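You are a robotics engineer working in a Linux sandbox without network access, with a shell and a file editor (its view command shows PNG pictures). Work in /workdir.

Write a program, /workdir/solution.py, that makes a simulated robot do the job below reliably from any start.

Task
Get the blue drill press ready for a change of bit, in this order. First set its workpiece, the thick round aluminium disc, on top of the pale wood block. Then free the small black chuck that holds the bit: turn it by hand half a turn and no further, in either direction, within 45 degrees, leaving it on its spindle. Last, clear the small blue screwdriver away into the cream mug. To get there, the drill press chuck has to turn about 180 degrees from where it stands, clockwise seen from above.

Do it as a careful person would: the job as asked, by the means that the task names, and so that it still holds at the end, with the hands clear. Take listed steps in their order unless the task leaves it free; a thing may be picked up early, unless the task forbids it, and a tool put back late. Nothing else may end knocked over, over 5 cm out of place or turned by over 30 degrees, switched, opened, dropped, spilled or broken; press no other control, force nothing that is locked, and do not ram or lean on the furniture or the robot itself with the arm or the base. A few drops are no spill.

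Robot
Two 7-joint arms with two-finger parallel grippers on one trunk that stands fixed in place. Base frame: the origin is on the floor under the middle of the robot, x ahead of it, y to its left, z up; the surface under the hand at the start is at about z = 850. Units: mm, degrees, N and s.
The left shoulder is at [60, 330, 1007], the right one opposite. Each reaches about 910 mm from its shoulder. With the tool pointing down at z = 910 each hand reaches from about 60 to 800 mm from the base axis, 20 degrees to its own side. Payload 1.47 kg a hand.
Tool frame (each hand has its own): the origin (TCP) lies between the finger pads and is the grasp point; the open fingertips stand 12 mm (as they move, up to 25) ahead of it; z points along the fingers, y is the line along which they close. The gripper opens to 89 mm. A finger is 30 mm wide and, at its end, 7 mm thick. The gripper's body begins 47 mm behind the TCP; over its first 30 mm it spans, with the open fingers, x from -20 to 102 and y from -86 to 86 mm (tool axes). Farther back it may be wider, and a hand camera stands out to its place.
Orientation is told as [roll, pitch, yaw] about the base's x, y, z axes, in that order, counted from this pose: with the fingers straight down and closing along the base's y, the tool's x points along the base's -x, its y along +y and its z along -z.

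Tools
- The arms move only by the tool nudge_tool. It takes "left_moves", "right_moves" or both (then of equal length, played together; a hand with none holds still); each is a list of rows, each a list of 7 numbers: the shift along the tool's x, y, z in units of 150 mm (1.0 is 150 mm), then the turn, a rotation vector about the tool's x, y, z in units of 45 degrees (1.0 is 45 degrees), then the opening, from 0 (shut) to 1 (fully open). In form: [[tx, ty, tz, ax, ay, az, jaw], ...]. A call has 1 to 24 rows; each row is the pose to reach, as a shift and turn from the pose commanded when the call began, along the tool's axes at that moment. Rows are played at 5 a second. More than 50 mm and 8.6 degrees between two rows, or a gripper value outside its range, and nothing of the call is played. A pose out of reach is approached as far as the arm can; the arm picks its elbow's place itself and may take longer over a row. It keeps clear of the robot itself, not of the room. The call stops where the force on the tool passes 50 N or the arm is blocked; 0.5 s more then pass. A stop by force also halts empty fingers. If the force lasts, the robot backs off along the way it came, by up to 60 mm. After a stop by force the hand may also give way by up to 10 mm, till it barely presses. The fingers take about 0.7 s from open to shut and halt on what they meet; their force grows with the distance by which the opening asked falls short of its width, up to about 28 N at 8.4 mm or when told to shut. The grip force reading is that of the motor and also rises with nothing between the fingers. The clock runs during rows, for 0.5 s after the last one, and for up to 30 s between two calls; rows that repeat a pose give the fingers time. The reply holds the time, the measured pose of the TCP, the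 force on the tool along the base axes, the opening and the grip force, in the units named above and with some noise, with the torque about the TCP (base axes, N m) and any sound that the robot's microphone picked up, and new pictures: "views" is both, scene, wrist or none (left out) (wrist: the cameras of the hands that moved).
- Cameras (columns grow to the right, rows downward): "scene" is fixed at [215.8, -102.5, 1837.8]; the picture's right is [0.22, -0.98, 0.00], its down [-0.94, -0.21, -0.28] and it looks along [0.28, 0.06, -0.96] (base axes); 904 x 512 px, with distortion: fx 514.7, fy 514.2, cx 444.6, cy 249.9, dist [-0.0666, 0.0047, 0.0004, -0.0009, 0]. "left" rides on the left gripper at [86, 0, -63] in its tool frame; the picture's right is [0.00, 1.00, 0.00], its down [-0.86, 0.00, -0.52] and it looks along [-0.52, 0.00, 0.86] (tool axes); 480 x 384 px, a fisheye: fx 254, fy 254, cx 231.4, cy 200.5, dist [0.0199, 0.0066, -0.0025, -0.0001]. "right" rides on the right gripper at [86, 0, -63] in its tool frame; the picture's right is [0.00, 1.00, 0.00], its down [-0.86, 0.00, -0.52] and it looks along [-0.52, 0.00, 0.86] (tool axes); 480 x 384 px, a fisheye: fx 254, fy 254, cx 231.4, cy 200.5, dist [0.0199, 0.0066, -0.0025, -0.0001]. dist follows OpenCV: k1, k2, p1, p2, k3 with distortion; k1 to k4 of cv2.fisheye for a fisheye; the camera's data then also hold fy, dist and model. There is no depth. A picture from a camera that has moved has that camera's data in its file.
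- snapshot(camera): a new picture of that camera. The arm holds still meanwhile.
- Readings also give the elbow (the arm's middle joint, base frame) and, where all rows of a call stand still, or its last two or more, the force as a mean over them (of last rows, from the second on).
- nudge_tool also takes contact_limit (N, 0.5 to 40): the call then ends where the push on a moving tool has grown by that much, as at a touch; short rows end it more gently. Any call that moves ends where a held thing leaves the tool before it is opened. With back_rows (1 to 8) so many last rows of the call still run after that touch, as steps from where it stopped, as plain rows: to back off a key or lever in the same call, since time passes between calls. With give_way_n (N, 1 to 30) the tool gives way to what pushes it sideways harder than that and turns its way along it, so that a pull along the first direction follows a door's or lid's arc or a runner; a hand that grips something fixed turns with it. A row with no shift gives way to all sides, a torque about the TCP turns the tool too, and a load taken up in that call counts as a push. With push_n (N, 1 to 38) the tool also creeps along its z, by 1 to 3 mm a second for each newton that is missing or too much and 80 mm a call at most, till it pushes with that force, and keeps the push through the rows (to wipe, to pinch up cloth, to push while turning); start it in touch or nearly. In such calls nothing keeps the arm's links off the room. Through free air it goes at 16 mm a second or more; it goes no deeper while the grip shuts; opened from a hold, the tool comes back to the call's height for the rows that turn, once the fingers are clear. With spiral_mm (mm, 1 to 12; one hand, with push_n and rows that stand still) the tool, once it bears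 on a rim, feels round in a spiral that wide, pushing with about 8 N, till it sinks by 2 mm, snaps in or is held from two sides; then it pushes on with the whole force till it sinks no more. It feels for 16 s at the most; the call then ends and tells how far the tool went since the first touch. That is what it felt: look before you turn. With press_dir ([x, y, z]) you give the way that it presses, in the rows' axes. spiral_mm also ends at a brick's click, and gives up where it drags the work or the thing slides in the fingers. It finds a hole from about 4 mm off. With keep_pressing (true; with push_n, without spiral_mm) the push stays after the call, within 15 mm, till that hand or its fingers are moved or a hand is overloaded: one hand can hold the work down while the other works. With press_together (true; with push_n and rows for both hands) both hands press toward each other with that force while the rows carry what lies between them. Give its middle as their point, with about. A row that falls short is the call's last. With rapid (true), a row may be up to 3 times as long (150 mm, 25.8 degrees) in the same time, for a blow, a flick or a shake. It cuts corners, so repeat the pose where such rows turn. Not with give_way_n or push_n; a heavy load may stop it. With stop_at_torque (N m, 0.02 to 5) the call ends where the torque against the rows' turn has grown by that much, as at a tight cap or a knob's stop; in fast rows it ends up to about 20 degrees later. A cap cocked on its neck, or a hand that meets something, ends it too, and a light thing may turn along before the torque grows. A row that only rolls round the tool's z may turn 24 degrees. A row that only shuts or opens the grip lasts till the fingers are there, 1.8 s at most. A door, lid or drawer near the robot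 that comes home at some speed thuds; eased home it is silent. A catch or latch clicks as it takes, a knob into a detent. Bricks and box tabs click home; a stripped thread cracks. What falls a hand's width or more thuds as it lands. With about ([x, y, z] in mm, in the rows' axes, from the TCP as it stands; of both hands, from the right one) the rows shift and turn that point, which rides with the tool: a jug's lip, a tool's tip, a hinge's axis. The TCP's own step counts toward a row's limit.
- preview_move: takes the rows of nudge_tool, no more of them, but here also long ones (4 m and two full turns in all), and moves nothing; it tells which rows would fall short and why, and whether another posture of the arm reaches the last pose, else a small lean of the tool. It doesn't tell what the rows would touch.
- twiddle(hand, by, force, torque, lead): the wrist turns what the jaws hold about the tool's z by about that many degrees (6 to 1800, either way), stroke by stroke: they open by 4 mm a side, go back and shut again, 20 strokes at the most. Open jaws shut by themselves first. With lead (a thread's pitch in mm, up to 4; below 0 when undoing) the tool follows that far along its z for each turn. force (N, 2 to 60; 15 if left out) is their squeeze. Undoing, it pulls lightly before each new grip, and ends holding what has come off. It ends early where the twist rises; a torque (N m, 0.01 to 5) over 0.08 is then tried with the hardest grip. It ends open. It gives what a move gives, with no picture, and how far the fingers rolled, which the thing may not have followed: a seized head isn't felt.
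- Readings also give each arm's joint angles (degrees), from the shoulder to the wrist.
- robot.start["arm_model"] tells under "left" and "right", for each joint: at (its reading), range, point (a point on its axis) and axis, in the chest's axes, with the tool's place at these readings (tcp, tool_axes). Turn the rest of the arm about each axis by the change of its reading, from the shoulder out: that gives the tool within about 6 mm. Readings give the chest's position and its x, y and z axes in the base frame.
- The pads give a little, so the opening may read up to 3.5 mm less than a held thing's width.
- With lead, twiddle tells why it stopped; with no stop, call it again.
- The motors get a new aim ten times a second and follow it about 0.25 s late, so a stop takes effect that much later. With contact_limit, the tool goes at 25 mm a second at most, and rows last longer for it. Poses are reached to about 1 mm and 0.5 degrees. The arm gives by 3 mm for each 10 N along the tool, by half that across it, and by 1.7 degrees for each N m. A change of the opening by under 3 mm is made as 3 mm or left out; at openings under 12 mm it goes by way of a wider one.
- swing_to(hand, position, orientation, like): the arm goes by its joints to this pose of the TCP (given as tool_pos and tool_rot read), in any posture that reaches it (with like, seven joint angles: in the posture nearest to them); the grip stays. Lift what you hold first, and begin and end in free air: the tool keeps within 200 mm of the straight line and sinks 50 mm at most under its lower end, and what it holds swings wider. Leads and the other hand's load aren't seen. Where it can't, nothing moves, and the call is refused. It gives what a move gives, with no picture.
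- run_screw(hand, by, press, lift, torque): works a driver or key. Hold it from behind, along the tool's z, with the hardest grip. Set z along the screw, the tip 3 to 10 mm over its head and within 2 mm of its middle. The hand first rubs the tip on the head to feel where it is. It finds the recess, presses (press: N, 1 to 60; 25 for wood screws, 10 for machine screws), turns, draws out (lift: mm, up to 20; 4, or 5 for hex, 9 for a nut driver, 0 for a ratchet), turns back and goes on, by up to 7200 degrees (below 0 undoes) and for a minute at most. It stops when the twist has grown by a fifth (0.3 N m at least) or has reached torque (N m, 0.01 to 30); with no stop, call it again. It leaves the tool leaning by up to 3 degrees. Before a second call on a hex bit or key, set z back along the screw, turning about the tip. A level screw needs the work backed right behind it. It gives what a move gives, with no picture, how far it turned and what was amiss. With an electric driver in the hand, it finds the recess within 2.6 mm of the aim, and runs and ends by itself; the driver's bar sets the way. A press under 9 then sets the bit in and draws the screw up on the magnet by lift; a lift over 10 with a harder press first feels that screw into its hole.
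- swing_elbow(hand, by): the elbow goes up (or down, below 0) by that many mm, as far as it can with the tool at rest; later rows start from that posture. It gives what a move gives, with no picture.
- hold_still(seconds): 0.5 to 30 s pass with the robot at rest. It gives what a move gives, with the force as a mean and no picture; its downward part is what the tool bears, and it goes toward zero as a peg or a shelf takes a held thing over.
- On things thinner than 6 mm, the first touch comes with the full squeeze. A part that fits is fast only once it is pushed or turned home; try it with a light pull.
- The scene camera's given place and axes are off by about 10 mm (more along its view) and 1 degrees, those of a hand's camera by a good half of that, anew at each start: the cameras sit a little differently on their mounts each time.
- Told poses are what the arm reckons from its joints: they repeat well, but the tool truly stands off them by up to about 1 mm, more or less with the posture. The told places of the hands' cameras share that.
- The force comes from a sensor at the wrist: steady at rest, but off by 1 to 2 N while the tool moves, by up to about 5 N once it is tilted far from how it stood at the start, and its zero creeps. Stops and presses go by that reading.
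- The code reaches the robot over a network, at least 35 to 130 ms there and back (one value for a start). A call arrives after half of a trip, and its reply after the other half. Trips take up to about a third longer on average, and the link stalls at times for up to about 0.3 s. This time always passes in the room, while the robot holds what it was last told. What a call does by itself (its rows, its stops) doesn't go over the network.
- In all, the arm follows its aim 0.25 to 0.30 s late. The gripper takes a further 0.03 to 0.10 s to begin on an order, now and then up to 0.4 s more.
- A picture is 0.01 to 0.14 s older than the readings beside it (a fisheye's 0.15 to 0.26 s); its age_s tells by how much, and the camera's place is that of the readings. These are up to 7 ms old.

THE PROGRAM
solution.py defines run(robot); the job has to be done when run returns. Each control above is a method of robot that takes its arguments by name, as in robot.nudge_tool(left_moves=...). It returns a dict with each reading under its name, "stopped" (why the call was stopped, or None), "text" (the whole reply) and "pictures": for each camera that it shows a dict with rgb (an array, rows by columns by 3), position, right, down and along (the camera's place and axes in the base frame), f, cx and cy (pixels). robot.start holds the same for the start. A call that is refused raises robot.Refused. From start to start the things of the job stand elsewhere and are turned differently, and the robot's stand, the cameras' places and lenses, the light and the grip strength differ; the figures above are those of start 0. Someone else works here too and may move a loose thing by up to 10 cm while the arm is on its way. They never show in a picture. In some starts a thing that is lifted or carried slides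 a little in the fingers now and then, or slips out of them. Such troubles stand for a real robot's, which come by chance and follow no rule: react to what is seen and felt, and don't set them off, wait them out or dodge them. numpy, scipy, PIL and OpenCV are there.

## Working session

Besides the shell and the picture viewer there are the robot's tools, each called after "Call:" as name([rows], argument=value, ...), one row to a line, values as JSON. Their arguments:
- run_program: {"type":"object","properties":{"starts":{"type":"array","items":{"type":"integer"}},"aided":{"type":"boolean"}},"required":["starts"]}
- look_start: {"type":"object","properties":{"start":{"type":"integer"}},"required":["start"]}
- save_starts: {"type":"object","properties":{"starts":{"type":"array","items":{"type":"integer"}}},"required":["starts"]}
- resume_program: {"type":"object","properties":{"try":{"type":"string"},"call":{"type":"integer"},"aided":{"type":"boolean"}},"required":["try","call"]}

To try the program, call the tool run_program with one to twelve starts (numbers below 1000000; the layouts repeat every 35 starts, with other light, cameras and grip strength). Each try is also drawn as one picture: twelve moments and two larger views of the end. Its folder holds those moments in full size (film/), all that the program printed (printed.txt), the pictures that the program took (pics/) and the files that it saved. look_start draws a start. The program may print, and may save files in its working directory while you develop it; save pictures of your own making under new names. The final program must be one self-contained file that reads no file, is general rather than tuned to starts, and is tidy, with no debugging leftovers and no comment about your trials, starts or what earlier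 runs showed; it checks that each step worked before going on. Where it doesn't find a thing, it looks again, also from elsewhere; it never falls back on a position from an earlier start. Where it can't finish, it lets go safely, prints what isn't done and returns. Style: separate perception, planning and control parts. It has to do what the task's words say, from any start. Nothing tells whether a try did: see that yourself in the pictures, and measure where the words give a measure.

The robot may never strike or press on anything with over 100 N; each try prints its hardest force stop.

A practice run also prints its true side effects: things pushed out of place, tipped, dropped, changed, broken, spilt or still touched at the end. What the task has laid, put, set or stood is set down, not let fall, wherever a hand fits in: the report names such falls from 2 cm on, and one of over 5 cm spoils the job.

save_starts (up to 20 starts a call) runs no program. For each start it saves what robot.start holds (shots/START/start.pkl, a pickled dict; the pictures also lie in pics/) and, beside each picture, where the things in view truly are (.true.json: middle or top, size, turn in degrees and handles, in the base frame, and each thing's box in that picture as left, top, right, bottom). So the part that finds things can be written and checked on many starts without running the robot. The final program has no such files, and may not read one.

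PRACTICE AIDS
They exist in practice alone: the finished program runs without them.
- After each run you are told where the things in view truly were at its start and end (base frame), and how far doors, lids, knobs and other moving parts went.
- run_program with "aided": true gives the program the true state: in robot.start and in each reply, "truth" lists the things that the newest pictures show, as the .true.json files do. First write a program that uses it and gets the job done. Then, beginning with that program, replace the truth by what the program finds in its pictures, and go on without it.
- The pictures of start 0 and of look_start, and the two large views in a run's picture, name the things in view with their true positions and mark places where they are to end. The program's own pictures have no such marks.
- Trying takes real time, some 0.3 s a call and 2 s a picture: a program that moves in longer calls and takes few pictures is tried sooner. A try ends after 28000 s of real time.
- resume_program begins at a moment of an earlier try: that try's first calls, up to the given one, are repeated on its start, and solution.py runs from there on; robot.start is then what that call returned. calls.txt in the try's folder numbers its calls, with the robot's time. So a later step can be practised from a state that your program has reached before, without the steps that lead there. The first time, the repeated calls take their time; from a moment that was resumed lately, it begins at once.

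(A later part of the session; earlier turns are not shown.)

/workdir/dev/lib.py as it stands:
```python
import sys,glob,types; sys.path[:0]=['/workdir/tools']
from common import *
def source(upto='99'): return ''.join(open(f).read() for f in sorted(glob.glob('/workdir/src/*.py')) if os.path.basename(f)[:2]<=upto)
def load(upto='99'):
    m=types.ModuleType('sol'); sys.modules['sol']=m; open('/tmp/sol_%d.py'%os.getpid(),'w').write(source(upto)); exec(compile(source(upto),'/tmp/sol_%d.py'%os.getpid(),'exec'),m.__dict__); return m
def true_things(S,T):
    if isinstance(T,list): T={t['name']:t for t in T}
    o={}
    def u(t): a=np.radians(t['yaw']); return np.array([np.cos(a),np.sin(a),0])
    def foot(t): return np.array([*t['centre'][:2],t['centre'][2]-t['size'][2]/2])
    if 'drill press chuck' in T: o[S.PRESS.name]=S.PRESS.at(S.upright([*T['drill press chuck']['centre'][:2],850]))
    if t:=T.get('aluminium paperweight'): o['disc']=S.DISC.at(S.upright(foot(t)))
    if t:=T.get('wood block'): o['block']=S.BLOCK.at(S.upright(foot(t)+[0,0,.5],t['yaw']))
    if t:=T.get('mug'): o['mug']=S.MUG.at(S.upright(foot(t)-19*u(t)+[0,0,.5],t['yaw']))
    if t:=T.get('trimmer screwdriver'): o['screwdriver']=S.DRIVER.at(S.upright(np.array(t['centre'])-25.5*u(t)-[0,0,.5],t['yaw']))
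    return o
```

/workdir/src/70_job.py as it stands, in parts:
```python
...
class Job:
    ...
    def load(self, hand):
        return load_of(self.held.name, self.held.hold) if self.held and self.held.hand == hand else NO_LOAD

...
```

```bash
cd /workdir && cat dev/base.py dev/calib.py dev/o1.py dev/pm.py dev/tr.py dev/th.py dev/mock.py dev/mall.sh tools/common.py tools/mont.py; ls runs; ls runs/011_start10; du -sh runs
```

```text
import numpy as np, cv2, pickle, time
from scipy.spatial.transform import Rotation as Rot
R0=np.diag([-1.,1,-1])
def rpy2R(r): return Rot.from_euler('xyz',r,degrees=True).as_matrix()@R0
def R2rpy(R):
    import warnings
    with warnings.catch_warnings():
        warnings.simplefilter('ignore')
        return Rot.from_matrix(R@R0).as_euler('xyz',degrees=True)
def rv(v): return Rot.from_rotvec(v).as_matrix()
def toolR(yaw,tilt,roll=0):
    "fingers lean by tilt from straight down toward heading yaw; roll about the fingers"
    return rv([0,0,np.radians(yaw)])@rv([0,-np.radians(tilt),0])@R0@rv([0,0,np.radians(roll)])
class Arm:
    def __init__(s,st,h):
        m=st['arm_model'][h]; C=np.array(st['chest axes']).T; c=np.array(st['chest position'])
        s.at=np.array(m['at']); s.rng=np.array(m['range']); s.pt=np.array(m['point'])@C.T+c
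        s.ax=np.array(m['axis'])@C.T; s.ax/=np.linalg.norm(s.ax,axis=1)[:,None]
        s.tcp=C@np.array(m['tcp'])+c; s.R=Rot.from_matrix(C@np.array(m['tool_axes']).T).as_matrix()
    def fk(s,q):
        R=np.eye(3);t=np.zeros(3);P=[];A=[]
        for i in range(7):
            P.append(R@s.pt[i]+t);A.append(R@s.ax[i])
            Ri=rv(s.ax[i]*np.radians(q[i]-s.at[i])); t=t+R@(s.pt[i]-Ri@s.pt[i]); R=R@Ri
        return R@s.tcp+t,R@s.R,np.array(P),np.array(A)
    def ik(s,p,R,q0,n=100):
        q=np.array(q0,float)
        for _ in range(n):
            t,Rt,P,A=s.fk(q); e=np.r_[p-t,200*Rot.from_matrix(R@Rt.T).as_rotvec()]
            if np.linalg.norm(e)<.1: return q,True
            J=np.r_[np.cross(A,t-P).T,200*A.T]
            d=J.T@np.linalg.solve(J@J.T+100*np.eye(6),e); d*=min(1,.25/abs(d).max())
            q=np.clip(q+np.degrees(d),s.rng[:,0]+3,s.rng[:,1]-3)
        return q,False
def pose(r,h): return np.array(r[h+'_tool_pos'],float),rpy2R(r[h+'_tool_rot'])
def project(c,X):
    X=np.asarray(X,float); Y=(X-c['position'])@np.array([c['right'],c['down'],c['along']]).T
    k=c['dist']
    if c['model']=='fisheye':
        r=np.hypot(Y[...,0],Y[...,1])+1e-9; th=np.arctan2(r,Y[...,2]); t2=th*th
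        d=th*(1+t2*(k[0]+t2*(k[1]+t2*(k[2]+t2*k[3]))))/r; x=Y[...,0]*d;y=Y[...,1]*d
    else:
        a=Y[...,0]/Y[...,2];b=Y[...,1]/Y[...,2];r2=a*a+b*b;d=1+r2*(k[0]+r2*(k[1]+r2*k[4]))
        x=a*d+2*k[2]*a*b+k[3]*(r2+2*a*a);y=b*d+k[2]*(r2+2*b*b)+2*k[3]*a*b
    return np.stack([c['f']*x+c['cx'],c['fy']*y+c['cy']],-1)
def rays(c,uv):
    uv=np.asarray(uv,float); k=np.array(c['dist']); x=(uv[...,0]-c['cx'])/c['f'];y=(uv[...,1]-c['cy'])/c['fy']
    if c['model']=='fisheye':
        d=np.hypot(x,y)+1e-12;th=d.copy()
        for _ in range(8):
            t2=th*th; th=d/(1+t2*(k[0]+t2*(k[1]+t2*(k[2]+t2*k[3]))))
        Y=np.stack([x/d*np.sin(th),y/d*np.sin(th),np.cos(th)],-1)
    else:
        a,b=x,y
        for _ in range(10):
            r2=a*a+b*b;d=1+r2*(k[0]+r2*(k[1]+r2*k[4]))
            a,b=(x-2*k[2]*a*b-k[3]*(r2+2*a*a))/d,(y-k[2]*(r2+2*b*b)-2*k[3]*a*b)/d
        Y=np.stack([a,b,np.ones_like(a)],-1);Y/=np.linalg.norm(Y,axis=-1,keepdims=True)
    return Y@np.array([c['right'],c['down'],c['along']])
class Bot:
    def __init__(s,robot):
        s.r=robot;s.last=robot.start;s.log=[];s.jaw={'left':1.,'right':1.}
        if 'arm_model' in robot.start: s.arm={h:Arm(robot.start,h) for h in('left','right')}
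    def note(s,r):
        s.last={**s.last,**r}
        if r.get('stopped'): print('STOPPED',r['stopped'])
        return r
    def move(s,h,p,R,jaw=None,step=30,ang=7,**kw):
        if jaw is not None: s.jaw[h]=jaw
        while True:
            p0,Ra=pose(s.last,h); d=Ra.T@(np.array(p)-p0); w=np.degrees(Rot.from_matrix(Ra.T@R).as_rotvec())
            n=int(max(1,np.ceil(max(np.linalg.norm(d)/step,np.linalg.norm(w)/ang))))
            rows=[[*map(float,d*k/n/150),*map(float,w*k/n/45),s.jaw[h]] for k in range(1,min(n,24)+1)]
            r=s.note(s.r.nudge_tool(**{h+'_moves':rows},**kw))
            if n<=24 or r['stopped']: return r
    def swing(s,h,p,R,like=None):
        kw={} if like is None else {'like':[float(x) for x in like]}
        return s.note(s.r.swing_to(hand=h,position=[float(x) for x in p],orientation=[float(x) for x in R2rpy(R)],**kw))
    def snap(s,cam,tag=''):
        r=s.note(s.r.snapshot(camera=cam)); s.log.append(dict(tag=tag,cam=cam,pic=r['pictures'][cam],state={k:v for k,v in s.last.items() if k not in('pictures','text')}))
        return r['pictures'][cam]
    def save(s): pickle.dump(s.log,open('log.pkl','wb'))
import sys; sys.path[:0]=['/workdir/dev','/workdir/tools']
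from base import *; from common import *
from scipy.optimize import least_squares
def fix(c,x):
    c=dict(c); M=np.array([c['right'],c['down'],c['along']]).T; M=Rot.from_matrix(M).as_matrix()
    c['position']=c['position']+M@x[:3]; M=M@rv(np.radians(x[3:6])); c['right'],c['down'],c['along']=M.T; return c
def calib(pics,verbose=True):
    sift=cv2.SIFT_create(contrastThreshold=.015); F=[]
    for c in pics:
        g=cv2.cvtColor(c['rgb'],cv2.COLOR_RGB2GRAY); g=(255*(g/255.)**.6).astype(np.uint8)
        m=np.full(g.shape,255,np.uint8); m[230:,:160]=0; m[230:,305:]=0; m[335:]=0
        k,d=sift.detectAndCompute(g,m); uv=np.array([p.pt for p in k])-.25
        d=np.sqrt(d/d.sum(1,keepdims=True))
        loc=rays({**c,'right':[1,0,0],'down':[0,1,0],'along':[0,0,1]},uv); F.append((loc,d))
    Ms=np.array([Rot.from_matrix(np.array([c['right'],c['down'],c['along']]).T).as_matrix() for c in pics]); Ps=np.array([c['position'] for c in pics])
    I=[];J=[];A=[];B=[]
    for i in range(len(pics)):
        for j in range(i):
            a=F[i][0]@Ms[i].T; b=F[j][0]@Ms[j].T; t=Ps[i]-Ps[j]; t/=np.linalg.norm(t)
            na=np.cross(t,a); nb=np.cross(t,b)
            e=abs(na@b.T)/np.sqrt((na**2).sum(1)[:,None]+(nb**2).sum(1)[None])
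            D=np.sqrt(np.maximum(2-2*F[i][1]@F[j][1].T,0))+10*(e>.035)
            o=np.argsort(D,1); r=np.arange(len(D)); ok=(D[r,o[:,0]]<.75*D[r,o[:,1]])&(D[r,o[:,0]]<.45)&(D.argmin(0)[o[:,0]]==r)
            n=ok.sum(); I+=[i]*n;J+=[j]*n;A.append(F[i][0][ok]);B.append(F[j][0][o[ok,0]])
    I=np.array(I);J=np.array(J);A=np.concatenate(A);B=np.concatenate(B)
    def res(x):
        M=Ms@rv(np.radians(x[3:6])); P=Ps+Ms@x[:3]
        a=np.einsum('nij,nj->ni',M[I],A);b=np.einsum('nij,nj->ni',M[J],B);t=P[I]-P[J]
        na=np.cross(t,a); nb=np.cross(t,b)
        return np.r_[254*(na*b).sum(1)/np.sqrt((na**2).sum(1)+(nb**2).sum(1)),x[:3]/15,x[3:]/1.5]
    x=np.zeros(6)
    for fs in (3,1,.5): s=least_squares(res,x,loss='cauchy',f_scale=fs); x=s.x
    if verbose: print(len(I),'inl',(abs(res(x))<1).sum(),'med',np.median(abs(res(x))).round(2),x.round(2),np.sqrt(np.diag(np.linalg.inv(s.jac.T@s.jac))*.25).round(2))
    return x
def tri(obs):
    A=np.zeros((3,3));b=np.zeros(3)
    for c,uv in obs:
        d=rays(c,uv);M=np.eye(3)-np.outer(d,d);A+=M;b+=M@c['position']
    X=np.linalg.solve(A,b); return X,[float(np.linalg.norm(project(c,X)-uv).round(1)) for c,uv in obs]
def onz(c,uv,z):
    d=rays(c,uv); return c['position']+d*((z-c['position'][2])/d[...,2])[...,None]
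if __name__=='__main__':
    L=pickle.load(open('runs/004_start0/log.pkl','rb')); R=[l['pic'] for l in L if l['tag']=='scene']
    x=calib(R); calib(R[:5]);calib(R[5:]);calib(R[:4]);calib([R[i] for i in (0,2,3)])
    L3=pickle.load(open('runs/003_start0/log.pkl','rb')); Lp=[l['pic'] for l in L3 if l['cam']=='left']
    y=calib(Lp); calib(Lp[:4]);calib(Lp[4:])
    print([c['age_s'] for c in Lp])
    pickle.dump(dict(R=[fix(c,x) for c in R],L=[fix(c,y) for c in Lp],G=[(fix(l['pic'],x),l['state']) for l in L if l['tag']=='grip'],J=[(fix(l['pic'],y),l['state']) for l in L if l['tag']=='jaw']),open('out/cal0.pkl','wb'))
from lib import *; from base import project; import cv2
S=load('39'); C=pickle.load(open('out/cal0.pkl','rb')); T=true_things(S,truth(0))
name=sys.argv[1]; th=T[name]; ctr=th.position+np.array(eval(sys.argv[2])); size=float(sys.argv[3]); idx=eval(sys.argv[4]); V=C['R']+C['L']; out=[]
for i in idx:
    c=V[i]; d=np.linalg.norm(ctr-c['position']); r=int(size/d*254); u=project(c,ctr).round().astype(int); sc=300/r
    M=np.array([[-sc,0,300+sc*u[0]],[0,-sc,300+sc*u[1]]]); im=cv2.warpAffine((255*(c['rgb']/255.)**.7).astype(np.uint8),M,(600,600),flags=cv2.INTER_CUBIC)
    eye=S.moved(S.inverse(th.pose),c['position'])
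    for s in th.solids:
        p,n=s.outline(eye,4)
        for q in project(c,S.moved(th.pose,p)): cv2.circle(im,tuple(np.round((M@[*q,1])*8).astype(int)),8,(255,255,0) if s.colour else (255,0,255),-1,cv2.LINE_AA,3)
    cv2.putText(im,str(i),(5,20),0,.7,(0,255,0),2); out.append(im)
while len(out)%3: out.append(out[0]*0)
cv2.imwrite('out/a.png',np.concatenate([np.concatenate(out[i:i+3],1) for i in range(0,len(out),3)])[...,::-1])
from lib import *; import cv2
L=pickle.load(open(sys.argv[1]+'/log.pkl','rb')); a,b=(int(sys.argv[2]),int(sys.argv[3])) if len(sys.argv)>2 else (0,9999); ims=[]
for i,l in enumerate(L['log']):
    for c,p in l['pics'].items():
        if c!='scene' and a<=i+1<=b:
            im=cv2.imdecode(p['png'],1); im=np.ascontiguousarray(im[::-1,::-1] if p['down'][2]>0 or p['along'][2]<-.95 else im); cv2.putText(im,f"{i+1} {c[0]} {[s for s in l['stack'] if s in('survey','pick','place','turn_chuck','move_disc','stow_driver')][0]}",(5,375),0,.6,(0,255,0),2); ims.append(im)
while len(ims)%4: ims.append(ims[0]*0)
cv2.imwrite('out/a.png',np.concatenate([np.concatenate(ims[i:i+4],1) for i in range(0,len(ims),4)])[...,::-1])
from lib import *; from base import rpy2R
from scipy.spatial.transform import Rotation as Rot
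np.set_printoptions(precision=1,suppress=True,linewidth=220)
L=pickle.load(open(sys.argv[1]+'/log.pkl','rb')); prev=L['start']; a,b=int(sys.argv[2]),int(sys.argv[3]); h='right'
for i,l in enumerate(L['log']):
    r=l['r']; A=l['args']
    if l['control']=='nudge_tool': h=[k for k in A if k.endswith('moves')][0][:-6]
    if l['control']=='swing_to': h=A['hand']
    if a<=i+1<=b and (l['control'] in('nudge_tool','swing_to') or len(sys.argv)>4):
        x=''
        if l['control']=='nudge_tool':
            row=np.array(A[h+'_moves'][-1]); R=rpy2R(prev[h+'_tool_rot']); tg=prev[h+'_tool_pos']+R@row[:3]*150; Rt=R@Rot.from_rotvec(row[3:6]*45,degrees=True).as_matrix()
            x=f"n{len(A[h+'_moves'])} err{r[h+'_tool_pos']-tg} {np.degrees(Rot.from_matrix(Rt.T@rpy2R(r[h+'_tool_rot'])).magnitude()):.1f}"
        T={t['name']:t for t in r.get('truth',[])}; ch=T.get('drill press chuck',{}).get('now','')
        print(i+1,l['control'][:5],'/'.join(l['stack'][:2]),h[0],np.array(r[h+'_tool_pos']),x,'F',np.array(r[h+'_force']),'o',r[h+'_opening'],ch,(r['stopped'] or '')[:60])
    prev=r
from lib import *; from base import rpy2R
np.set_printoptions(precision=1,suppress=True,linewidth=220)
L=pickle.load(open(sys.argv[1]+'/log.pkl','rb')); a,b=int(sys.argv[2]),int(sys.argv[3]); name=sys.argv[4]; h='right'; pt=0
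for i,l in enumerate(L['log']):
    r=l['r']; A=l['args']
    if l['control']=='nudge_tool': h=[k for k in A if k.endswith('moves')][0][:-6]
    if l['control']=='swing_to': h=A['hand']
    if a<=i+1<=b:
        t=[t for t in r.get('truth',[]) if name in t['name']]; t=t[0] if t else None; R=rpy2R(r[h+'_tool_rot'])
        print(i+1,l['control'][:5],l['stack'][1],f"{r['time']-pt:.1f}s",h[0],np.array(r[h+'_tool_pos']),'o',r[h+'_opening'],r[h+'_grasp_force'],t and (t['centre'],t.get('tilt'),t.get('yaw'),(np.array(t['centre'])-r[h+'_tool_pos'])@R),(r['stopped'] or '')[22:50],[x for x in r['text'].split('\n') if 'sound' in x or 'hear' in x])
    pt=r['time']
from lib import *; import time,copy
from base import R2rpy,rpy2R
np.set_printoptions(precision=1,suppress=True,linewidth=200)
def loadsrc(src):
    m=types.ModuleType('sol'); sys.modules['sol']=m; f='/tmp/sol_%d.py'%os.getpid(); open(f,'w').write(src); exec(compile(src,f,'exec'),m.__dict__); return m
def aided():
    fs=[f for f in sorted(glob.glob('/workdir/src/*.py')) if os.path.basename(f)[0]!='4']+['/workdir/dev/aided.py']
    return loadsrc(''.join(open(f).read() for f in fs)+'\n_JOB=[];_LOG=[]\n')
class Mock:
    class Refused(Exception): pass
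    def __init__(s,S,n):
        s.S=S; st=start(n); s.T=true_things(S,truth(n)); s.arms={h:S.Arm(st,h) for h in S.HANDS}; s.q={h:np.array(st[h+'_joint angles']) for h in S.HANDS}
        s.open={h:88.8 for h in S.HANDS}; s.held={}; s.t=0; s.calls=0; s.pics=0; s.start={**st,**s.reply()}
        S._true=lambda T:dict(s.T)
    def pose(s,h): return s.arms[h].poses(s.q[h])[0]
    def reply(s,stopped=None):
        r=dict(stopped=stopped,time=s.t,truth=[],pictures={c:None for c in('left','right','scene')}); s.calls+=1
        for h in s.q:
            P=s.pose(h); r.update({h+'_tool_pos':P[:3,3],h+'_tool_rot':R2rpy(P[:3,:3]),h+'_joint angles':s.q[h].copy(),h+'_opening':s.open[h],h+'_force':[0,0,0],h+'_wrist_torque':[0,0,0]})
            if h in s.held: n,hold=s.held[h]; s.T[n]=s.T[n].at(P@hold)
        return r
    def hold_still(s,seconds): s.t+=seconds; return s.reply()
    def snapshot(s,camera): s.pics+=1; return s.reply()
    def swing_to(s,hand,position,orientation,like): s.t+=.7+abs(np.array(like)-s.q[hand]).max()/50; s.q[hand]=np.array(like); return s.reply()
    def nudge_tool(s,contact_limit=None,stop_at_torque=None,**k):
        S=s.S; (key,rows),=k.items(); h=key[:-6]; P=s.pose(h); prev=np.zeros(6); s.t+=.5
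        for r in rows:
            r=np.array(r); assert np.linalg.norm(r[:3]-prev[:3])*150<=50 and np.linalg.norm(r[3:6]-prev[3:6])*45<=8.6; prev=r; s.t+=.2
            G=P@S.frame(r[:3]*150,S.turn(r[3:6]*45)); s.q[h]=s.arms[h].solve(G[None],s.q[h][None],10)[0][0]; w=r[6]*88.8
            if w==0 and h in s.held: w=s.open[h]
            elif w==0:
                for n,W in (('disc',52),('screwdriver',11),('drill press',22)):
                    if s.T[n].distance(S.moved(G,np.array([[x,0,z] for x in(-12,0,12) for z in (0,10,20)]))).min()<1:
                        w=W-1
                        if n!='drill press' and h not in s.held: s.held[h]=(n,S.inverse(G)@s.T[n].pose)
                        break
            elif h in s.held:
                s.reply(); n,_=s.held.pop(h)
            s.open[h]=w
            if contact_limit==4 and h in s.held:
                n,hold=s.held[h]; L=S.load_of(n,hold); room=S.Room([t for m,t in s.T.items() if m!=n])
                if room.clearance(G[None],L)[0]<1.9: return s.reply('touch')
        return s.reply()
if __name__=='__main__':
    S=aided(); quiet=lambda *a:None if str(a[0]).startswith('stroke') else print('   ',*a); S.print=quiet
    for n in map(int,sys.argv[1:]):
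        m=Mock(S,n); t=time.time(); print('==',n); J=S.Job(m); S._JOB[:]=[J]; J.run()
        print('    calls',m.calls,'pics',m.pics,'sim',round(m.t),'cpu',round(time.time()-t),'turned',round(J.turned),flush=True)
cd /workdir; export OMP_NUM_THREADS=1
A=${1:-$(seq 0 2 34)}; B=${2:-$(seq 1 2 33)}
python3 dev/mock.py $A > out/p1a.txt 2>&1 & python3 dev/mock.py $B > out/p1b.txt 2>&1; wait
cat out/p1a.txt out/p1b.txt | uniq -c | awk '{$1=($1>1?$1"x":"")} /==/{printf "\n"} {printf "%s |",$0}'
import json,glob,pickle,os,sys
import numpy as np
def truth(s):
    T={}
    for c in ['scene','left','right']:
        for t in json.load(open(f'/workdir/shots/{s}/pics/000_{c}.true.json'))['things']: T.setdefault(t['name'],t)
    return T
def start(s): return pickle.load(open(f'/workdir/shots/{s}/start.pkl','rb'))
import sys
from PIL import Image
out=sys.argv[1]; cols=int(sys.argv[2]); sc=float(sys.argv[3]); fs=sys.argv[4:]
ims=[Image.open(f).convert('RGB') for f in fs]; ims=[i.resize((int(i.width*sc),int(i.height*sc)),Image.BICUBIC) for i in ims]
w=max(i.width for i in ims);h=max(i.height for i in ims)
W=Image.new('RGB',(w*cols,h*((len(ims)+cols-1)//cols)))
for k,i in enumerate(ims): W.paste(i,(k%cols*w,k//cols*h))
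W.save(out)
003_start0
004_start0
005_start0
006_start0
007_start1
008_start0
009_start0
010_start1
010_start2
010_start3
010_start4
010_start5
010_start6
010_start7
010_start8
011_start10
011_start11
011_start12
011_start13
011_start14
011_start15
011_start16
011_start17
011_start18
011_start19
011_start8
011_start9
calls.txt
film
film.png
log.pkl
pics
printed.txt
solution.py
932M	runs
```

View /workdir/start0/pics/000_scene.png

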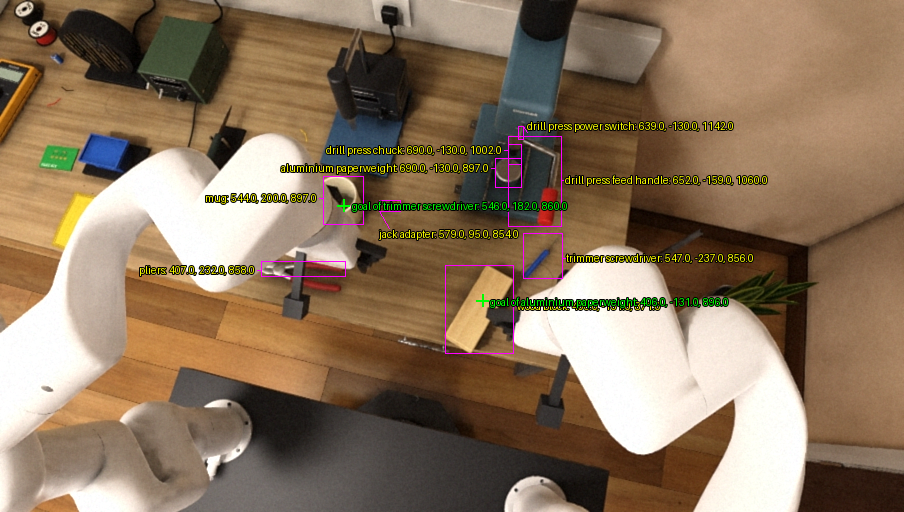

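```bash
cd /workdir && python3 dev/pm.py runs/011_start12 && python3 -c "
import pickle
L=pickle.load(open('runs/011_start12/log.pkl','rb'))
for i,l in enumerate(L['log']):
    if l['pics']: print(i+1,list(l['pics']),l['stack'][2:6], l['held'] and l['held'][:2], [round(p['age_s'],2) for p in l['pics'].values()])
print(L['log'][-1]['r']['truth'])
print({k:v for k,v in L['start']['pictures']['scene'].items() if k!='rgb'})
"
```

```text
11 ['right'] ['survey', 'persist', 'run', 'run'] None [0.24]
14 ['right'] ['survey', 'persist', 'run', 'run'] None [0.23]
22 ['right'] ['survey', 'persist', 'run', 'run'] None [0.24]
33 ['left'] ['survey', 'persist', 'run', 'run'] None [0.17]
36 ['left'] ['survey', 'persist', 'run', 'run'] None [0.19]
45 ['left'] ['survey', 'persist', 'run', 'run'] None [0.17]
49 ['scene'] ['take_stock', 'survey', 'persist', 'run'] None [0.05]
54 ['right'] ['look', 'approach', 'pick', 'move_disc'] None [0.23]
55 ['scene'] ['look', 'approach', 'pick', 'move_disc'] None [0.04]
58 ['right'] ['look', 'approach', 'pick', 'move_disc'] None [0.22]
59 ['scene'] ['look', 'approach', 'pick', 'move_disc'] None [0.05]
65 ['right'] ['look', 'approach', 'place', 'move_disc'] ('right', 'disc') [0.23]
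66 ['scene'] ['look', 'approach', 'place', 'move_disc'] ('right', 'disc') [0.05]
69 ['right'] ['look', 'place', 'move_disc', 'persist'] ('right', 'disc') [0.24]
70 ['scene'] ['look', 'place', 'move_disc', 'persist'] ('right', 'disc') [0.05]
75 ['right'] ['look', 'move_disc', 'persist', 'run'] None [0.25]
76 ['scene'] ['look', 'move_disc', 'persist', 'run'] None [0.05]
84 ['right'] ['look', 'approach', 'turn_chuck', 'persist'] None [0.23]
85 ['scene'] ['look', 'approach', 'turn_chuck', 'persist'] None [0.04]
88 ['right'] ['look', 'approach', 'turn_chuck', 'persist'] None [0.24]
89 ['scene'] ['look', 'approach', 'turn_chuck', 'persist'] None [0.05]
124 ['left'] ['look', 'approach', 'pick', 'stow_driver'] None [0.2]
125 ['scene'] ['look', 'approach', 'pick', 'stow_driver'] None [0.05]
128 ['left'] ['look', 'approach', 'pick', 'stow_driver'] None [0.19]
129 ['scene'] ['look', 'approach', 'pick', 'stow_driver'] None [0.05]
137 ['left'] ['look', 'approach', 'place', 'stow_driver'] ('left', 'screwdriver') [0.17]
138 ['scene'] ['look', 'approach', 'place', 'stow_driver'] ('left', 'screwdriver') [0.04]
141 ['left'] ['look', 'approach', 'place', 'stow_driver'] ('left', 'screwdriver') [0.18]
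142 ['scene'] ['look', 'approach', 'place', 'stow_driver'] ('left', 'screwdriver') [0.04]
145 ['left'] ['look', 'place', 'stow_driver', 'persist'] ('left', 'screwdriver') [0.17]
146 ['scene'] ['look', 'place', 'stow_driver', 'persist'] ('left', 'screwdriver') [0.04]
151 ['left'] ['look', 'stow_driver', 'persist', 'run'] None [0.18]
152 ['scene'] ['look', 'stow_driver', 'persist', 'run'] None [0.02]
157 ['scene'] ['finish', 'persist', 'run', 'run'] None [0.03]
[{'name': 'aluminium paperweight', 'centre': [598.0, -210.0, 905.0], 'size': [52.0, 52.0, 24.0], 'yaw': 40.0, 'tilt': 0, 'foot_top_z': [893.0, 917.0]}, {'name': 'wood block', 'centre': [598.0, -210.0, 871.0], 'size': [160.0, 60.0, 43.0], 'yaw': 149.0, 'tilt': 0, 'foot_top_z': [850.0, 893.0]}, {'name': 'drill press chuck', 'centre': [840.0, -80.0, 1002.0], 'moves': 'turns', 'axis': [0.0, 0.0, -1.0], 'pivot': [840.0, -80.0, 1000.0], 'now': 195.1, 'shut_open': [0.0, 360.0]}, {'name': 'trimmer screwdriver', 'centre': [670.0, 244.0, 906.0], 'size': [120.0, 11.0, 11.0], 'yaw': 123.0, 'tilt': 55, 'foot_top_z': [854.0, 959.0]}, {'name': 'mug', 'centre': [667.0, 262.0, 897.0], 'size': [116.0, 78.0, 95.0], 'yaw': 92.0, 'tilt': 0, 'foot_top_z': [850.0, 945.0], 'handles': [[666.0, 316.0, 905.0]]}]
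{'position': array([ 422.7,  168.9, 1838.9]), 'right': array([-0.6361, -0.7716,  0.    ]), 'down': array([-0.7382,  0.6085, -0.2911]), 'along': array([ 0.2246, -0.1852, -0.9567]), 'f': 494.9, 'cx': 444.6, 'cy': 249.9, 'fy': 494.5, 'dist': array([-0.0666,  0.0047,  0.0004, -0.0009,  0.    ]), 'model': 'radial', 'age_s': 0.036}
```

View /workdir/out/a.png

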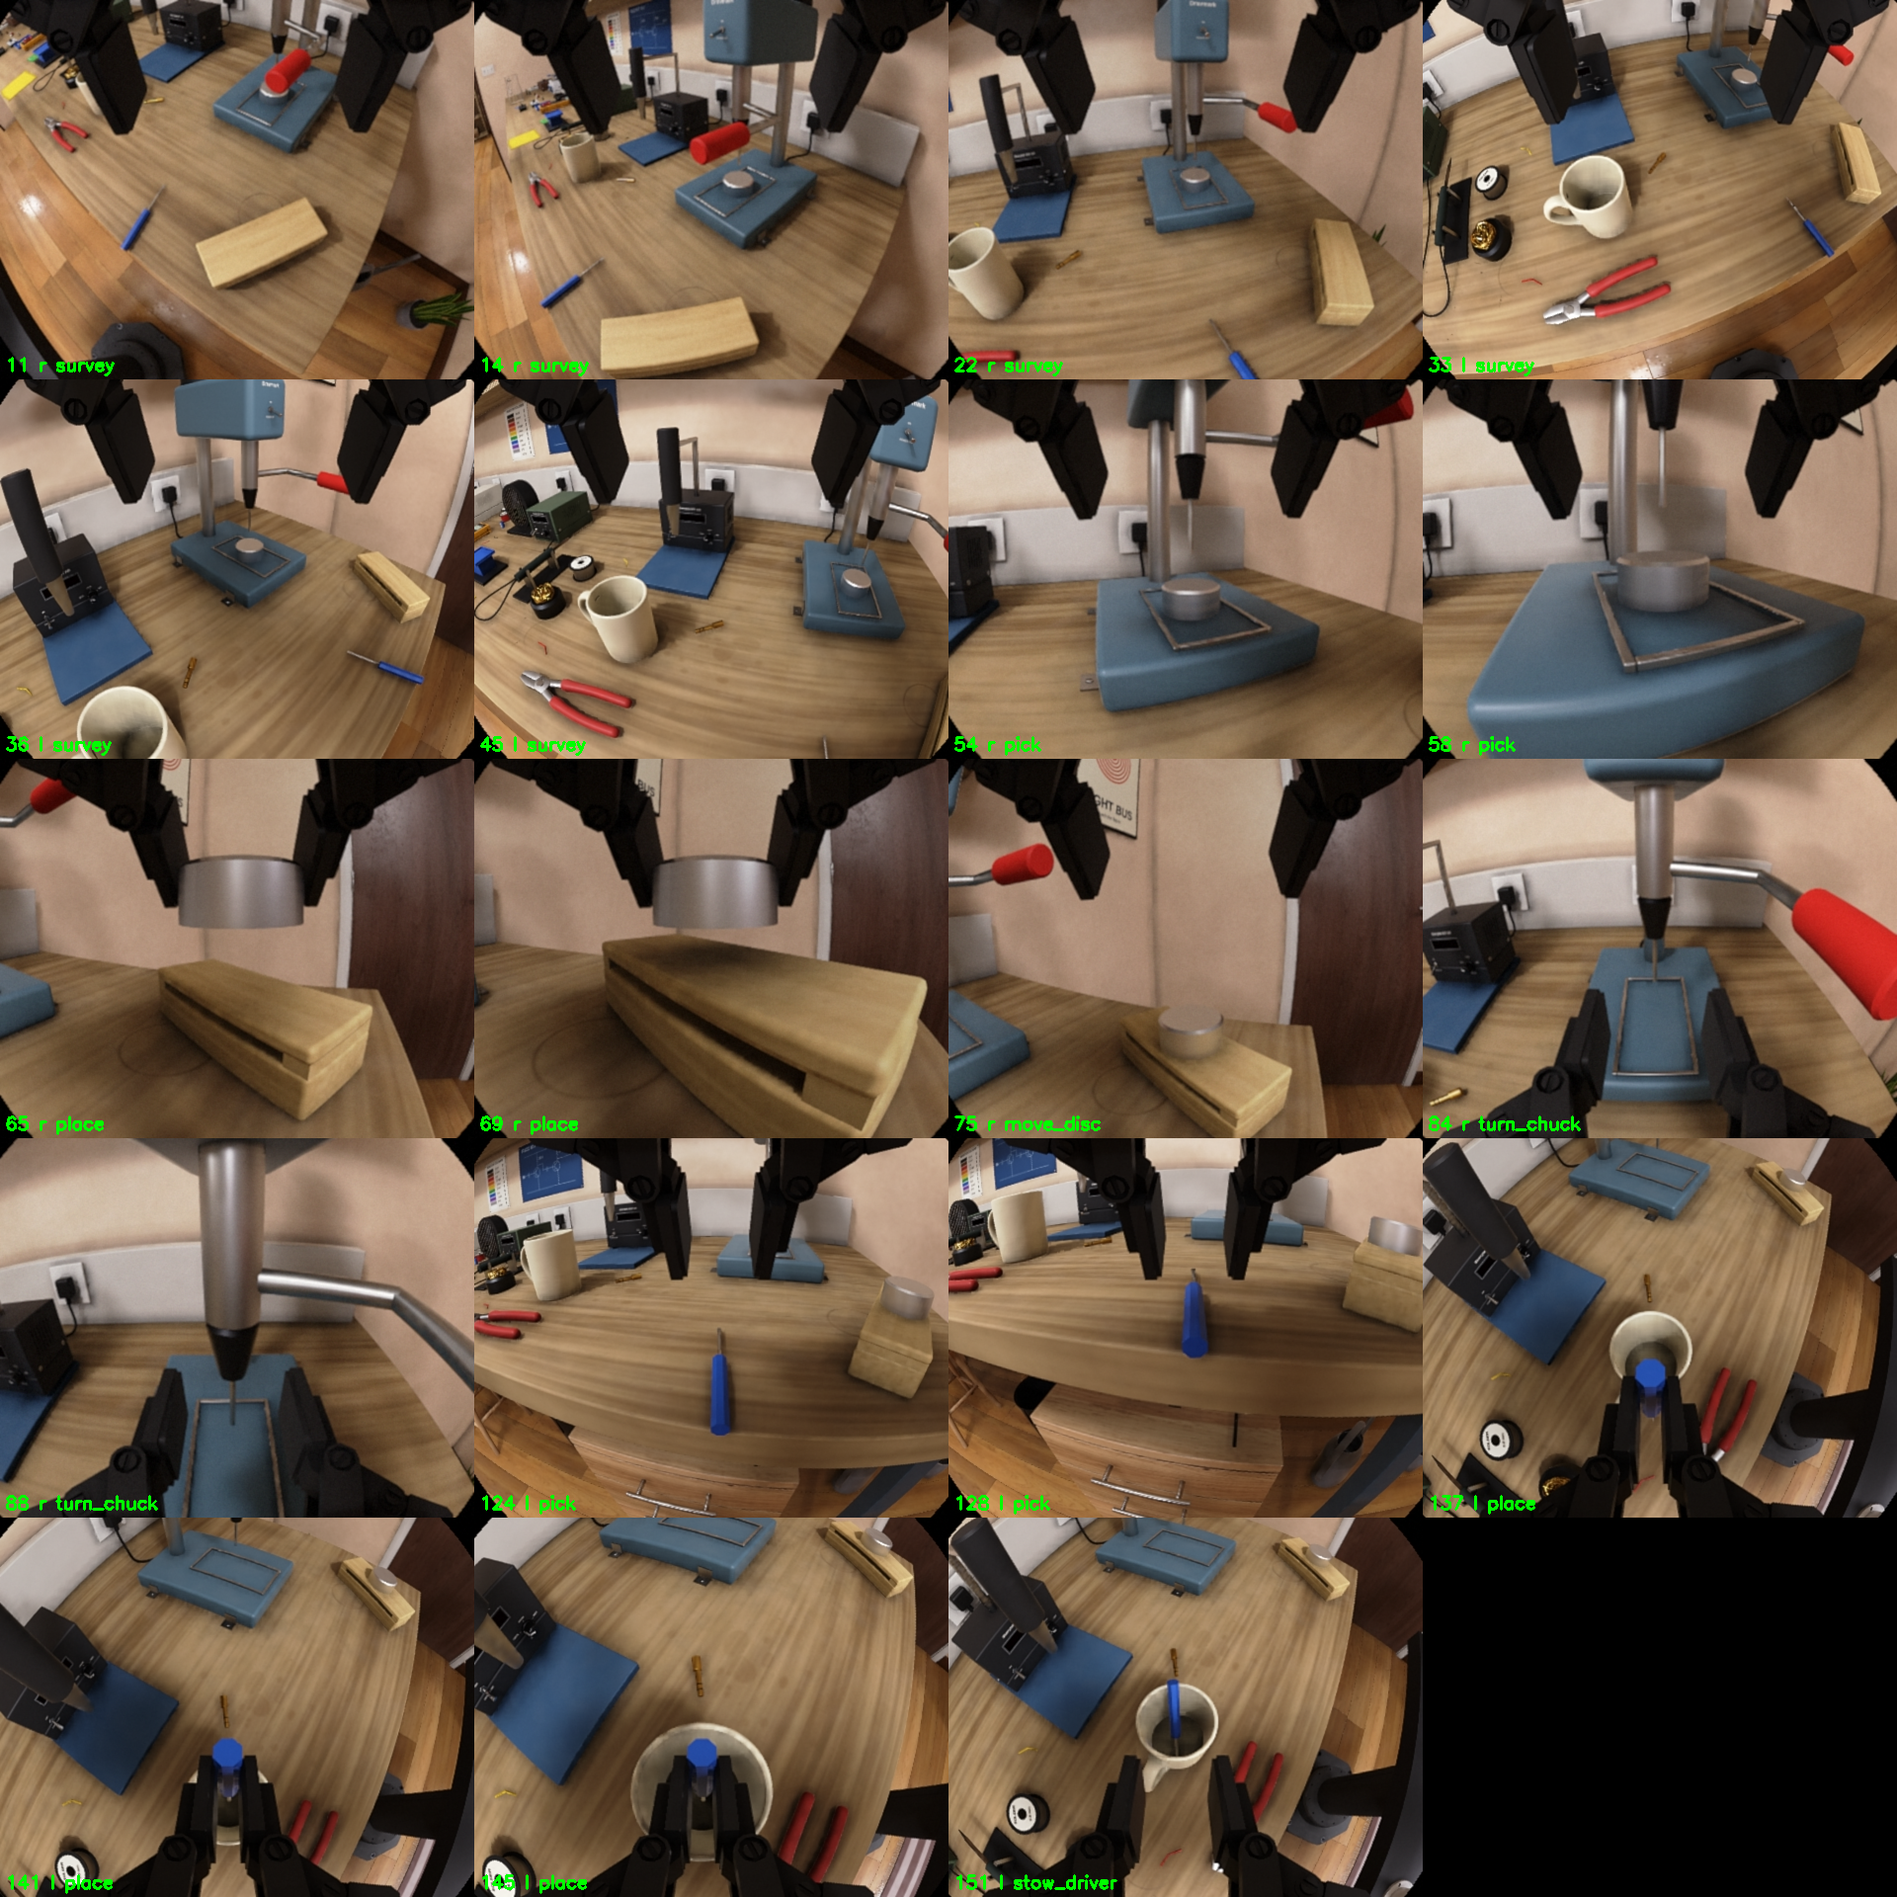

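```bash
cd /workdir && cat runs/011_start10/printed.txt; python3 dev/tr.py runs/011_start10 50 150 | cut -c1-200; for r in runs/01[01]_start*; do python3 - $r <<'E'
import pickle,sys
L=pickle.load(open(sys.argv[1]+'/log.pkl','rb'))
out=[];last=None;lastv=None
for l in L['log']:
    T={t['name']:t for t in l['r'].get('truth',[])}; c=T.get('drill press chuck',{}).get('now')
    if c is not None and (lastv is None or abs(c-lastv)>.5): out.append(round(c)); lastv=c
print(sys.argv[1],out)
E
done
```

```text
  stop 62 ['reach', 'leave'] stopped in row 10 (right hand): the held thing left the tool; the commanded pose is now th
move_disc: the right hand fell 26 mm and 0 degrees short (stopped in row 10 (right hand): the held thing left the tool; the commanded pose is now the measured one)
  stop 63 ['back_out', 'persist'] stopped in row 7 (right hand): the force on the tool changed by as much as was asked; the 
  moved disc [ 6. 19.  2.] 69
move_disc: the disc or something near it has moved
Done.
50 swing swing/travel r [ 468.1 -440.5 1213.8]  F [-0.1  0.7  1. ] o 78.0 0.0 
51 swing swing/travel r [ 513.7  -58.2 1185.1]  F [-1.3  0.8  1.5] o 78.0 0.0 
52 swing swing/travel r [579.2   9.5 986.9]  F [-1.5  1.2  1.4] o 78.0 0.0 
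56 nudge glide/reach r [650.  -15.8 951.4] n6 err[0.1 0.9 0.7] 0.0 F [-1.3  1.   1.6] o 78.0 0.0 
60 nudge glide/reach r [682.7 -27.3 916.8] n10 err[ 0.4  0.4 -0.4] 0.1 F [-1.7  0.9  1.8] o 78.0 0.0 
61 nudge set_jaw/pick r [682.6 -27.2 917. ] n2 err[-0.1  0.1  0.2] 0.1 F [-1.7  0.9  1.7] o 51.1 0.0 
62 nudge glide/reach r [610.1  -0.9 949.1] n12 err[ 21.3  -8.1 -13.1] 0.2 F [-1.7  0.6  1.3] o 0.5 0.0 stopped in row 10 (right hand): the held thing left the tool
63 nudge glide/back_out r [665.2 -19.  938.7] n17 err[ 76.1 -25.7 -23.1] 0.4 F [-4.7  0.7  4.3] o 0.0 19.6 stopped in row 7 (right hand): the force on the tool changed
66 nudge set_jaw/travel r [665.5 -19.2 938.7] n2 err[ 0.3 -0.2  0. ] 0.1 F [-1.5  1.1  1.2] o 78.0 16.3 
67 swing swing/travel r [564.3  38.4 989.7]  F [-1.4  1.3  1.9] o 78.0 16.3 
71 swing swing/travel r [569.5  58.  990.9]  F [-1.4  1.   1.4] o 78.0 16.3 
75 nudge glide/reach r [635.4  20.5 954.5] n6 err[ 0.5  0.3 -0.3] 0.0 F [-1.6  1.1  1.7] o 78.0 16.3 
79 nudge glide/reach r [665.7   2.8 921.1] n10 err[ 0.6 -0.4 -0.4] 0.0 F [-1.4  1.4  1.5] o 78.0 16.3 
80 nudge set_jaw/pick r [665.4   2.9 921.8] n2 err[-0.3  0.1  0.7] 0.2 F [-1.6  0.9  4. ] o 53.3 16.3 
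81 nudge glide/reach r [578.2  53.  965.9] n12 err[-0.5  0.3 -0.9] 0.1 F [-0.9  1.1  0.1] o 52.8 16.3 
82 nudge glide/reach r [ 506.5 -185.3  970.7] n18 err[-0.3 -0.4  0.5] 0.4 F [-1.6  0.9  0.2] o 52.1 16.3 
86 nudge glide/reach r [ 556.8 -203.4  939.6] n5 err[-0.3 -0.4 -0.3] 0.5 F [-1.9  1.1  0.2] o 51.6 16.3 
90 nudge glide/place r [ 557.4 -202.8  928.9] n16 err[ 0.5  0.7 13.2] 0.1 F [-1.3  1.4  2. ] o 51.1 16.3 stopped in row 11 (right hand): the force on the tool change
91 nudge set_jaw/place r [ 557.4 -202.8  928.9] n2 err[0. 0. 0.] 0.0 F [-1.7  0.9  1.7] o 76.8 16.3 
92 nudge glide/reach r [ 485.5 -177.1 1033.5] n12 err[ 0.2 -0.3  0.3] 0.4 F [-1.5  1.   1.7] o 76.3 16.3 
96 nudge set_jaw/travel r [ 485.6 -177.  1033.3] n2 err[0. 0. 0.] 0.0 F [-1.6  0.9  1.4] o 43.7 16.3 
97 swing swing/travel r [464.5 -56.6 981.4]  F [-1.8  0.8  1.5] o 43.7 16.3 
98 swing swing/travel r [ 562.8   -7.6 1017.7]  F [-3.4  0.7  1.5] o 43.7 16.3 
102 nudge glide/reach r [ 636.3  -20.2 1005.3] n6 err[0.7 0.8 0.9] 0.4 F [-3.3  1.1  1.7] o 43.7 16.3 
106 nudge glide/reach r [679.5 -29.  996.3] n10 err[-0.2 -0.5 -0.4] 0.0 F [-3.2  0.9  1.4] o 43.7 16.3 
107 nudge glide/reach r [679.2 -28.8 996.5] n1 err[-0.3  0.2  0.2] 0.0 F [-3.3  0.9  1.7] o 43.7 16.3 
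108 nudge set_jaw/stroke r [678.8 -28.2 992.8] n2 err[-0.4  0.6 -3.7] 0.5 F [-4.7  2.1 -2. ] o 22.3 24.8 
109 nudge glide/stroke r [681.7 -22.7 993.6] n6 err[0.6 0.6 0.8] 0.4 F [-2.   4.9 -0.8] o 22.8 55.0 
110 nudge set_jaw/turn_chuck r [681.7 -22.7 993.8] n2 err[0.  0.  0.2] 0.1 F [-2.3  1.1  2.3] o 44.4 55.2 
111 nudge glide/reach r [679.6 -27.6 997. ] n5 err[ 0.2 -0.   3.2] 0.5 F [-3.3  0.6  1.4] o 44.4 55.2 
112 nudge set_jaw/stroke r [679.3 -28.4 993.4] n2 err[-0.3 -0.8 -3.6] 0.3 F [-4.3 -1.1 -1.4] o 22.8 55.4 
113 nudge glide/stroke r [681.7 -23.1 994. ] n6 err[0.1 0.4 0.6] 0.4 F [-2.1  1.4 -1.8] o 22.8 84.9 
114 nudge set_jaw/turn_chuck r [681.8 -23.  994.4] n2 err[0.1 0.1 0.4] 0.2 F [-2.5  1.4  2.2] o 43.7 85.0 
115 nudge glide/reach r [679.7 -28.6 996.3] n5 err[ 0.2 -0.7  1.9] 0.3 F [-3.4  0.5  1.1] o 43.7 85.0 
116 nudge set_jaw/stroke r [679.4 -28.4 993.5] n2 err[-0.3  0.2 -2.8] 0.3 F [-4.1  0.9 -1. ] o 22.8 85.0 
117 nudge glide/stroke r [681.9 -23.1 993.7] n6 err[0.2 0.4 0.2] 0.5 F [-2.   2.5 -0.7] o 22.8 115.1 
118 nudge set_jaw/turn_chuck r [682.3 -23.  997.4] n2 err[0.4 0.1 3.7] 0.6 F [-2.5  1.1  2.3] o 44.4 115.1 
119 nudge glide/reach r [679.8 -28.5 996.9] n5 err[-0.2 -0.6 -0.5] 0.3 F [-3.3  0.7  1.4] o 44.4 115.1 
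120 nudge set_jaw/stroke r [679.6 -28.3 993.8] n2 err[-0.2  0.2 -3.1] 0.2 F [-4.4 -0.3  0.5] o 22.8 115.2 
121 nudge glide/stroke r [682.  -23.3 994.2] n6 err[0.1 0.1 0.4] 0.3 F [-1.3  1.8 -0.1] o 22.8 144.8 
122 nudge set_jaw/turn_chuck r [682.2 -23.1 997.1] n2 err[0.2 0.2 2.9] 0.3 F [-2.4  1.3  1.9] o 43.7 144.8 
123 nudge glide/reach r [679.5 -28.  996.3] n5 err[-0.4 -0.  -0.8] 0.3 F [-3.3  1.   1.6] o 43.7 144.8 
124 nudge set_jaw/stroke r [679.7 -28.4 993.6] n2 err[ 0.2 -0.4 -2.7] 0.3 F [-4.   0.6 -0.7] o 22.8 145.1 
125 nudge glide/stroke r [681.9 -23.1 993.4] n6 err[-0.1  0.4 -0.2] 0.3 F [-1.5  2.7 -0.7] o 22.8 175.2 
126 nudge set_jaw/turn_chuck r [682.  -23.1 997. ] n2 err[0.1 0.  3.6] 0.1 F [-2.5  1.2  2. ] o 44.4 175.1 
127 nudge glide/reach r [679.9 -28.5 996.4] n5 err[ 0.2 -0.5 -0.6] 0.2 F [-3.1  0.6  1.5] o 44.4 175.1 
128 nudge set_jaw/stroke r [679.1 -28.3 993.1] n2 err[-0.8  0.2 -3.3] 0.3 F [-4.4  0.7 -1.4] o 22.8 175.1 
129 nudge glide/stroke r [681.9 -23.2 993.3] n6 err[0.5 0.2 0.2] 0.4 F [-5.5  0.8 -0.8] o 22.8 204.8 
130 nudge set_jaw/turn_chuck r [681.9 -23.2 993.6] n2 err[0.  0.  0.3] 0.1 F [-2.4  1.   2.3] o 44.4 204.8 
131 nudge glide/back_out r [ 591.4   52.5 1016.9] n11 err[ 0.1 -0.   2.1] 0.1 F [-2.3  0.6  1.9] o 44.4 204.8 
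132 nudge set_jaw/travel r [ 591.3   52.4 1017.2] n2 err[-0.1 -0.1  0.3] 0.0 F [-2.5  1.1  2.4] o 88.8 204.8 
133 swing swing/travel r [ 512.7 -110.7 1127.9]  F [-1.1  1.6  2.3] o 88.8 204.8 
134 swing swing/travel r [ 436.6 -457.3 1184. ]  F [0.7 0.3 0.6] o 88.8 204.8 
135 swing swing/travel r [ 219.8 -600.4 1200.2]  F [ 0.   0.1 -0.3] o 88.8 204.8 
136 nudge set_jaw/travel l [ 220.5  599.7 1199.7] n2 err[-0.1  0.4  0.1] 0.1 F [ 0.5 -0.2  0.4] o 28.8 204.8 
137 swing swing/travel l [ 492.8  391.3 1129.9]  F [ 0.7 -0.1  1.1] o 28.8 204.8 
138 swing swing/travel l [476.8  -8.3 971. ]  F [0.9 0.9 0.1] o 28.8 204.8 
142 nudge glide/reach l [475.6  -9.5 910.1] n4 err[-1.2 -1.2 -0.9] 0.1 F [0.5 1.  0.8] o 28.8 204.8 
146 nudge glide/reach l [476.3  -9.6 900.5] n1 err[ 0.5 -0.2  0.4] 0.0 F [0.4 1.1 0.8] o 28.8 204.8 
147 nudge glide/reach l [476.2  -9.9 880.1] n4 err[-0.1 -0.3 -0.4] 0.1 F [0.8 0.5 1.2] o 28.8 204.8 
148 nudge set_jaw/pick l [475.9  -9.7 881. ] n2 err[-0.3  0.2  0.9] 0.1 F [0.5 0.8 0.9] o 11.3 204.8 
149 nudge glide/reach l [475.6  -9.3 970.1] n8 err[-0.1  0.7 -0.9] 0.0 F [0.5 0.7 0.3] o 11.3 204.8 
150 nudge glide/reach l [458.2 322.  980.4] n24 err[ 1.5 -0.4 -0.2] 0.4 F [ 0.5 -0.2 -0.5] o 11.3 204.8 
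runs/010_start1 [0, 30, 60, 90, 120, 150, 180]
runs/010_start2 [0, -10, 20, 50, 50, 80, 110, 140, 170]
runs/010_start3 [0, 11, 40, 39, 70, 68, 100, 98, 129, 128, 160, 159, 190]
runs/010_start4 [0, 30, 60, 90, 120, 150, 180]
runs/010_start5 [0, -5, 25, 55, 85, 115, 145, 175]
runs/010_start6 [0, -1, 29, 15, 44, 74, 75, 74, 105, 104, 134, 165]
runs/010_start7 [0, 30, 28, 58, 47, 76, 74, 104, 104, 134, 164]
runs/010_start8 [0, 30, 60, 90, 120, 150, 180]
runs/011_start10 [0, 20, 16, 25, 55, 85, 115, 145, 175, 205]
runs/011_start11 [0, 19, 18, 2, 34, 65, 95, 94, 125, 154, 154, 184]
runs/011_start12 [0, 31, 45, 75, 105, 135, 165, 195]
runs/011_start13 [0, 21, 13, 0, 30, 60, 90, 120, 150, 180]
runs/011_start14 [0, 11, 40, 39, 70, 100, 130, 160, 190]
runs/011_start15 [0, 30, 60, 59, 89, 120, 120, 149, 180]
runs/011_start16 [0, 11, 40, 70, 69, 100, 130, 129, 160, 158, 189]
runs/011_start17 [0, 30, 60, 90, 120, 150, 180]
runs/011_start18 [0, -10, 20, 50, 80, 110, 140, 170]
runs/011_start19 [0, 11, 40, 39, 70, 69, 100, 99, 130, 130, 129, 160, 161, 159, 190]
runs/011_start8 [0, 30, 60, 90, 120, 150, 180]
runs/011_start9 [0, 10, 41, 70, 100, 130, 159, 190]
```

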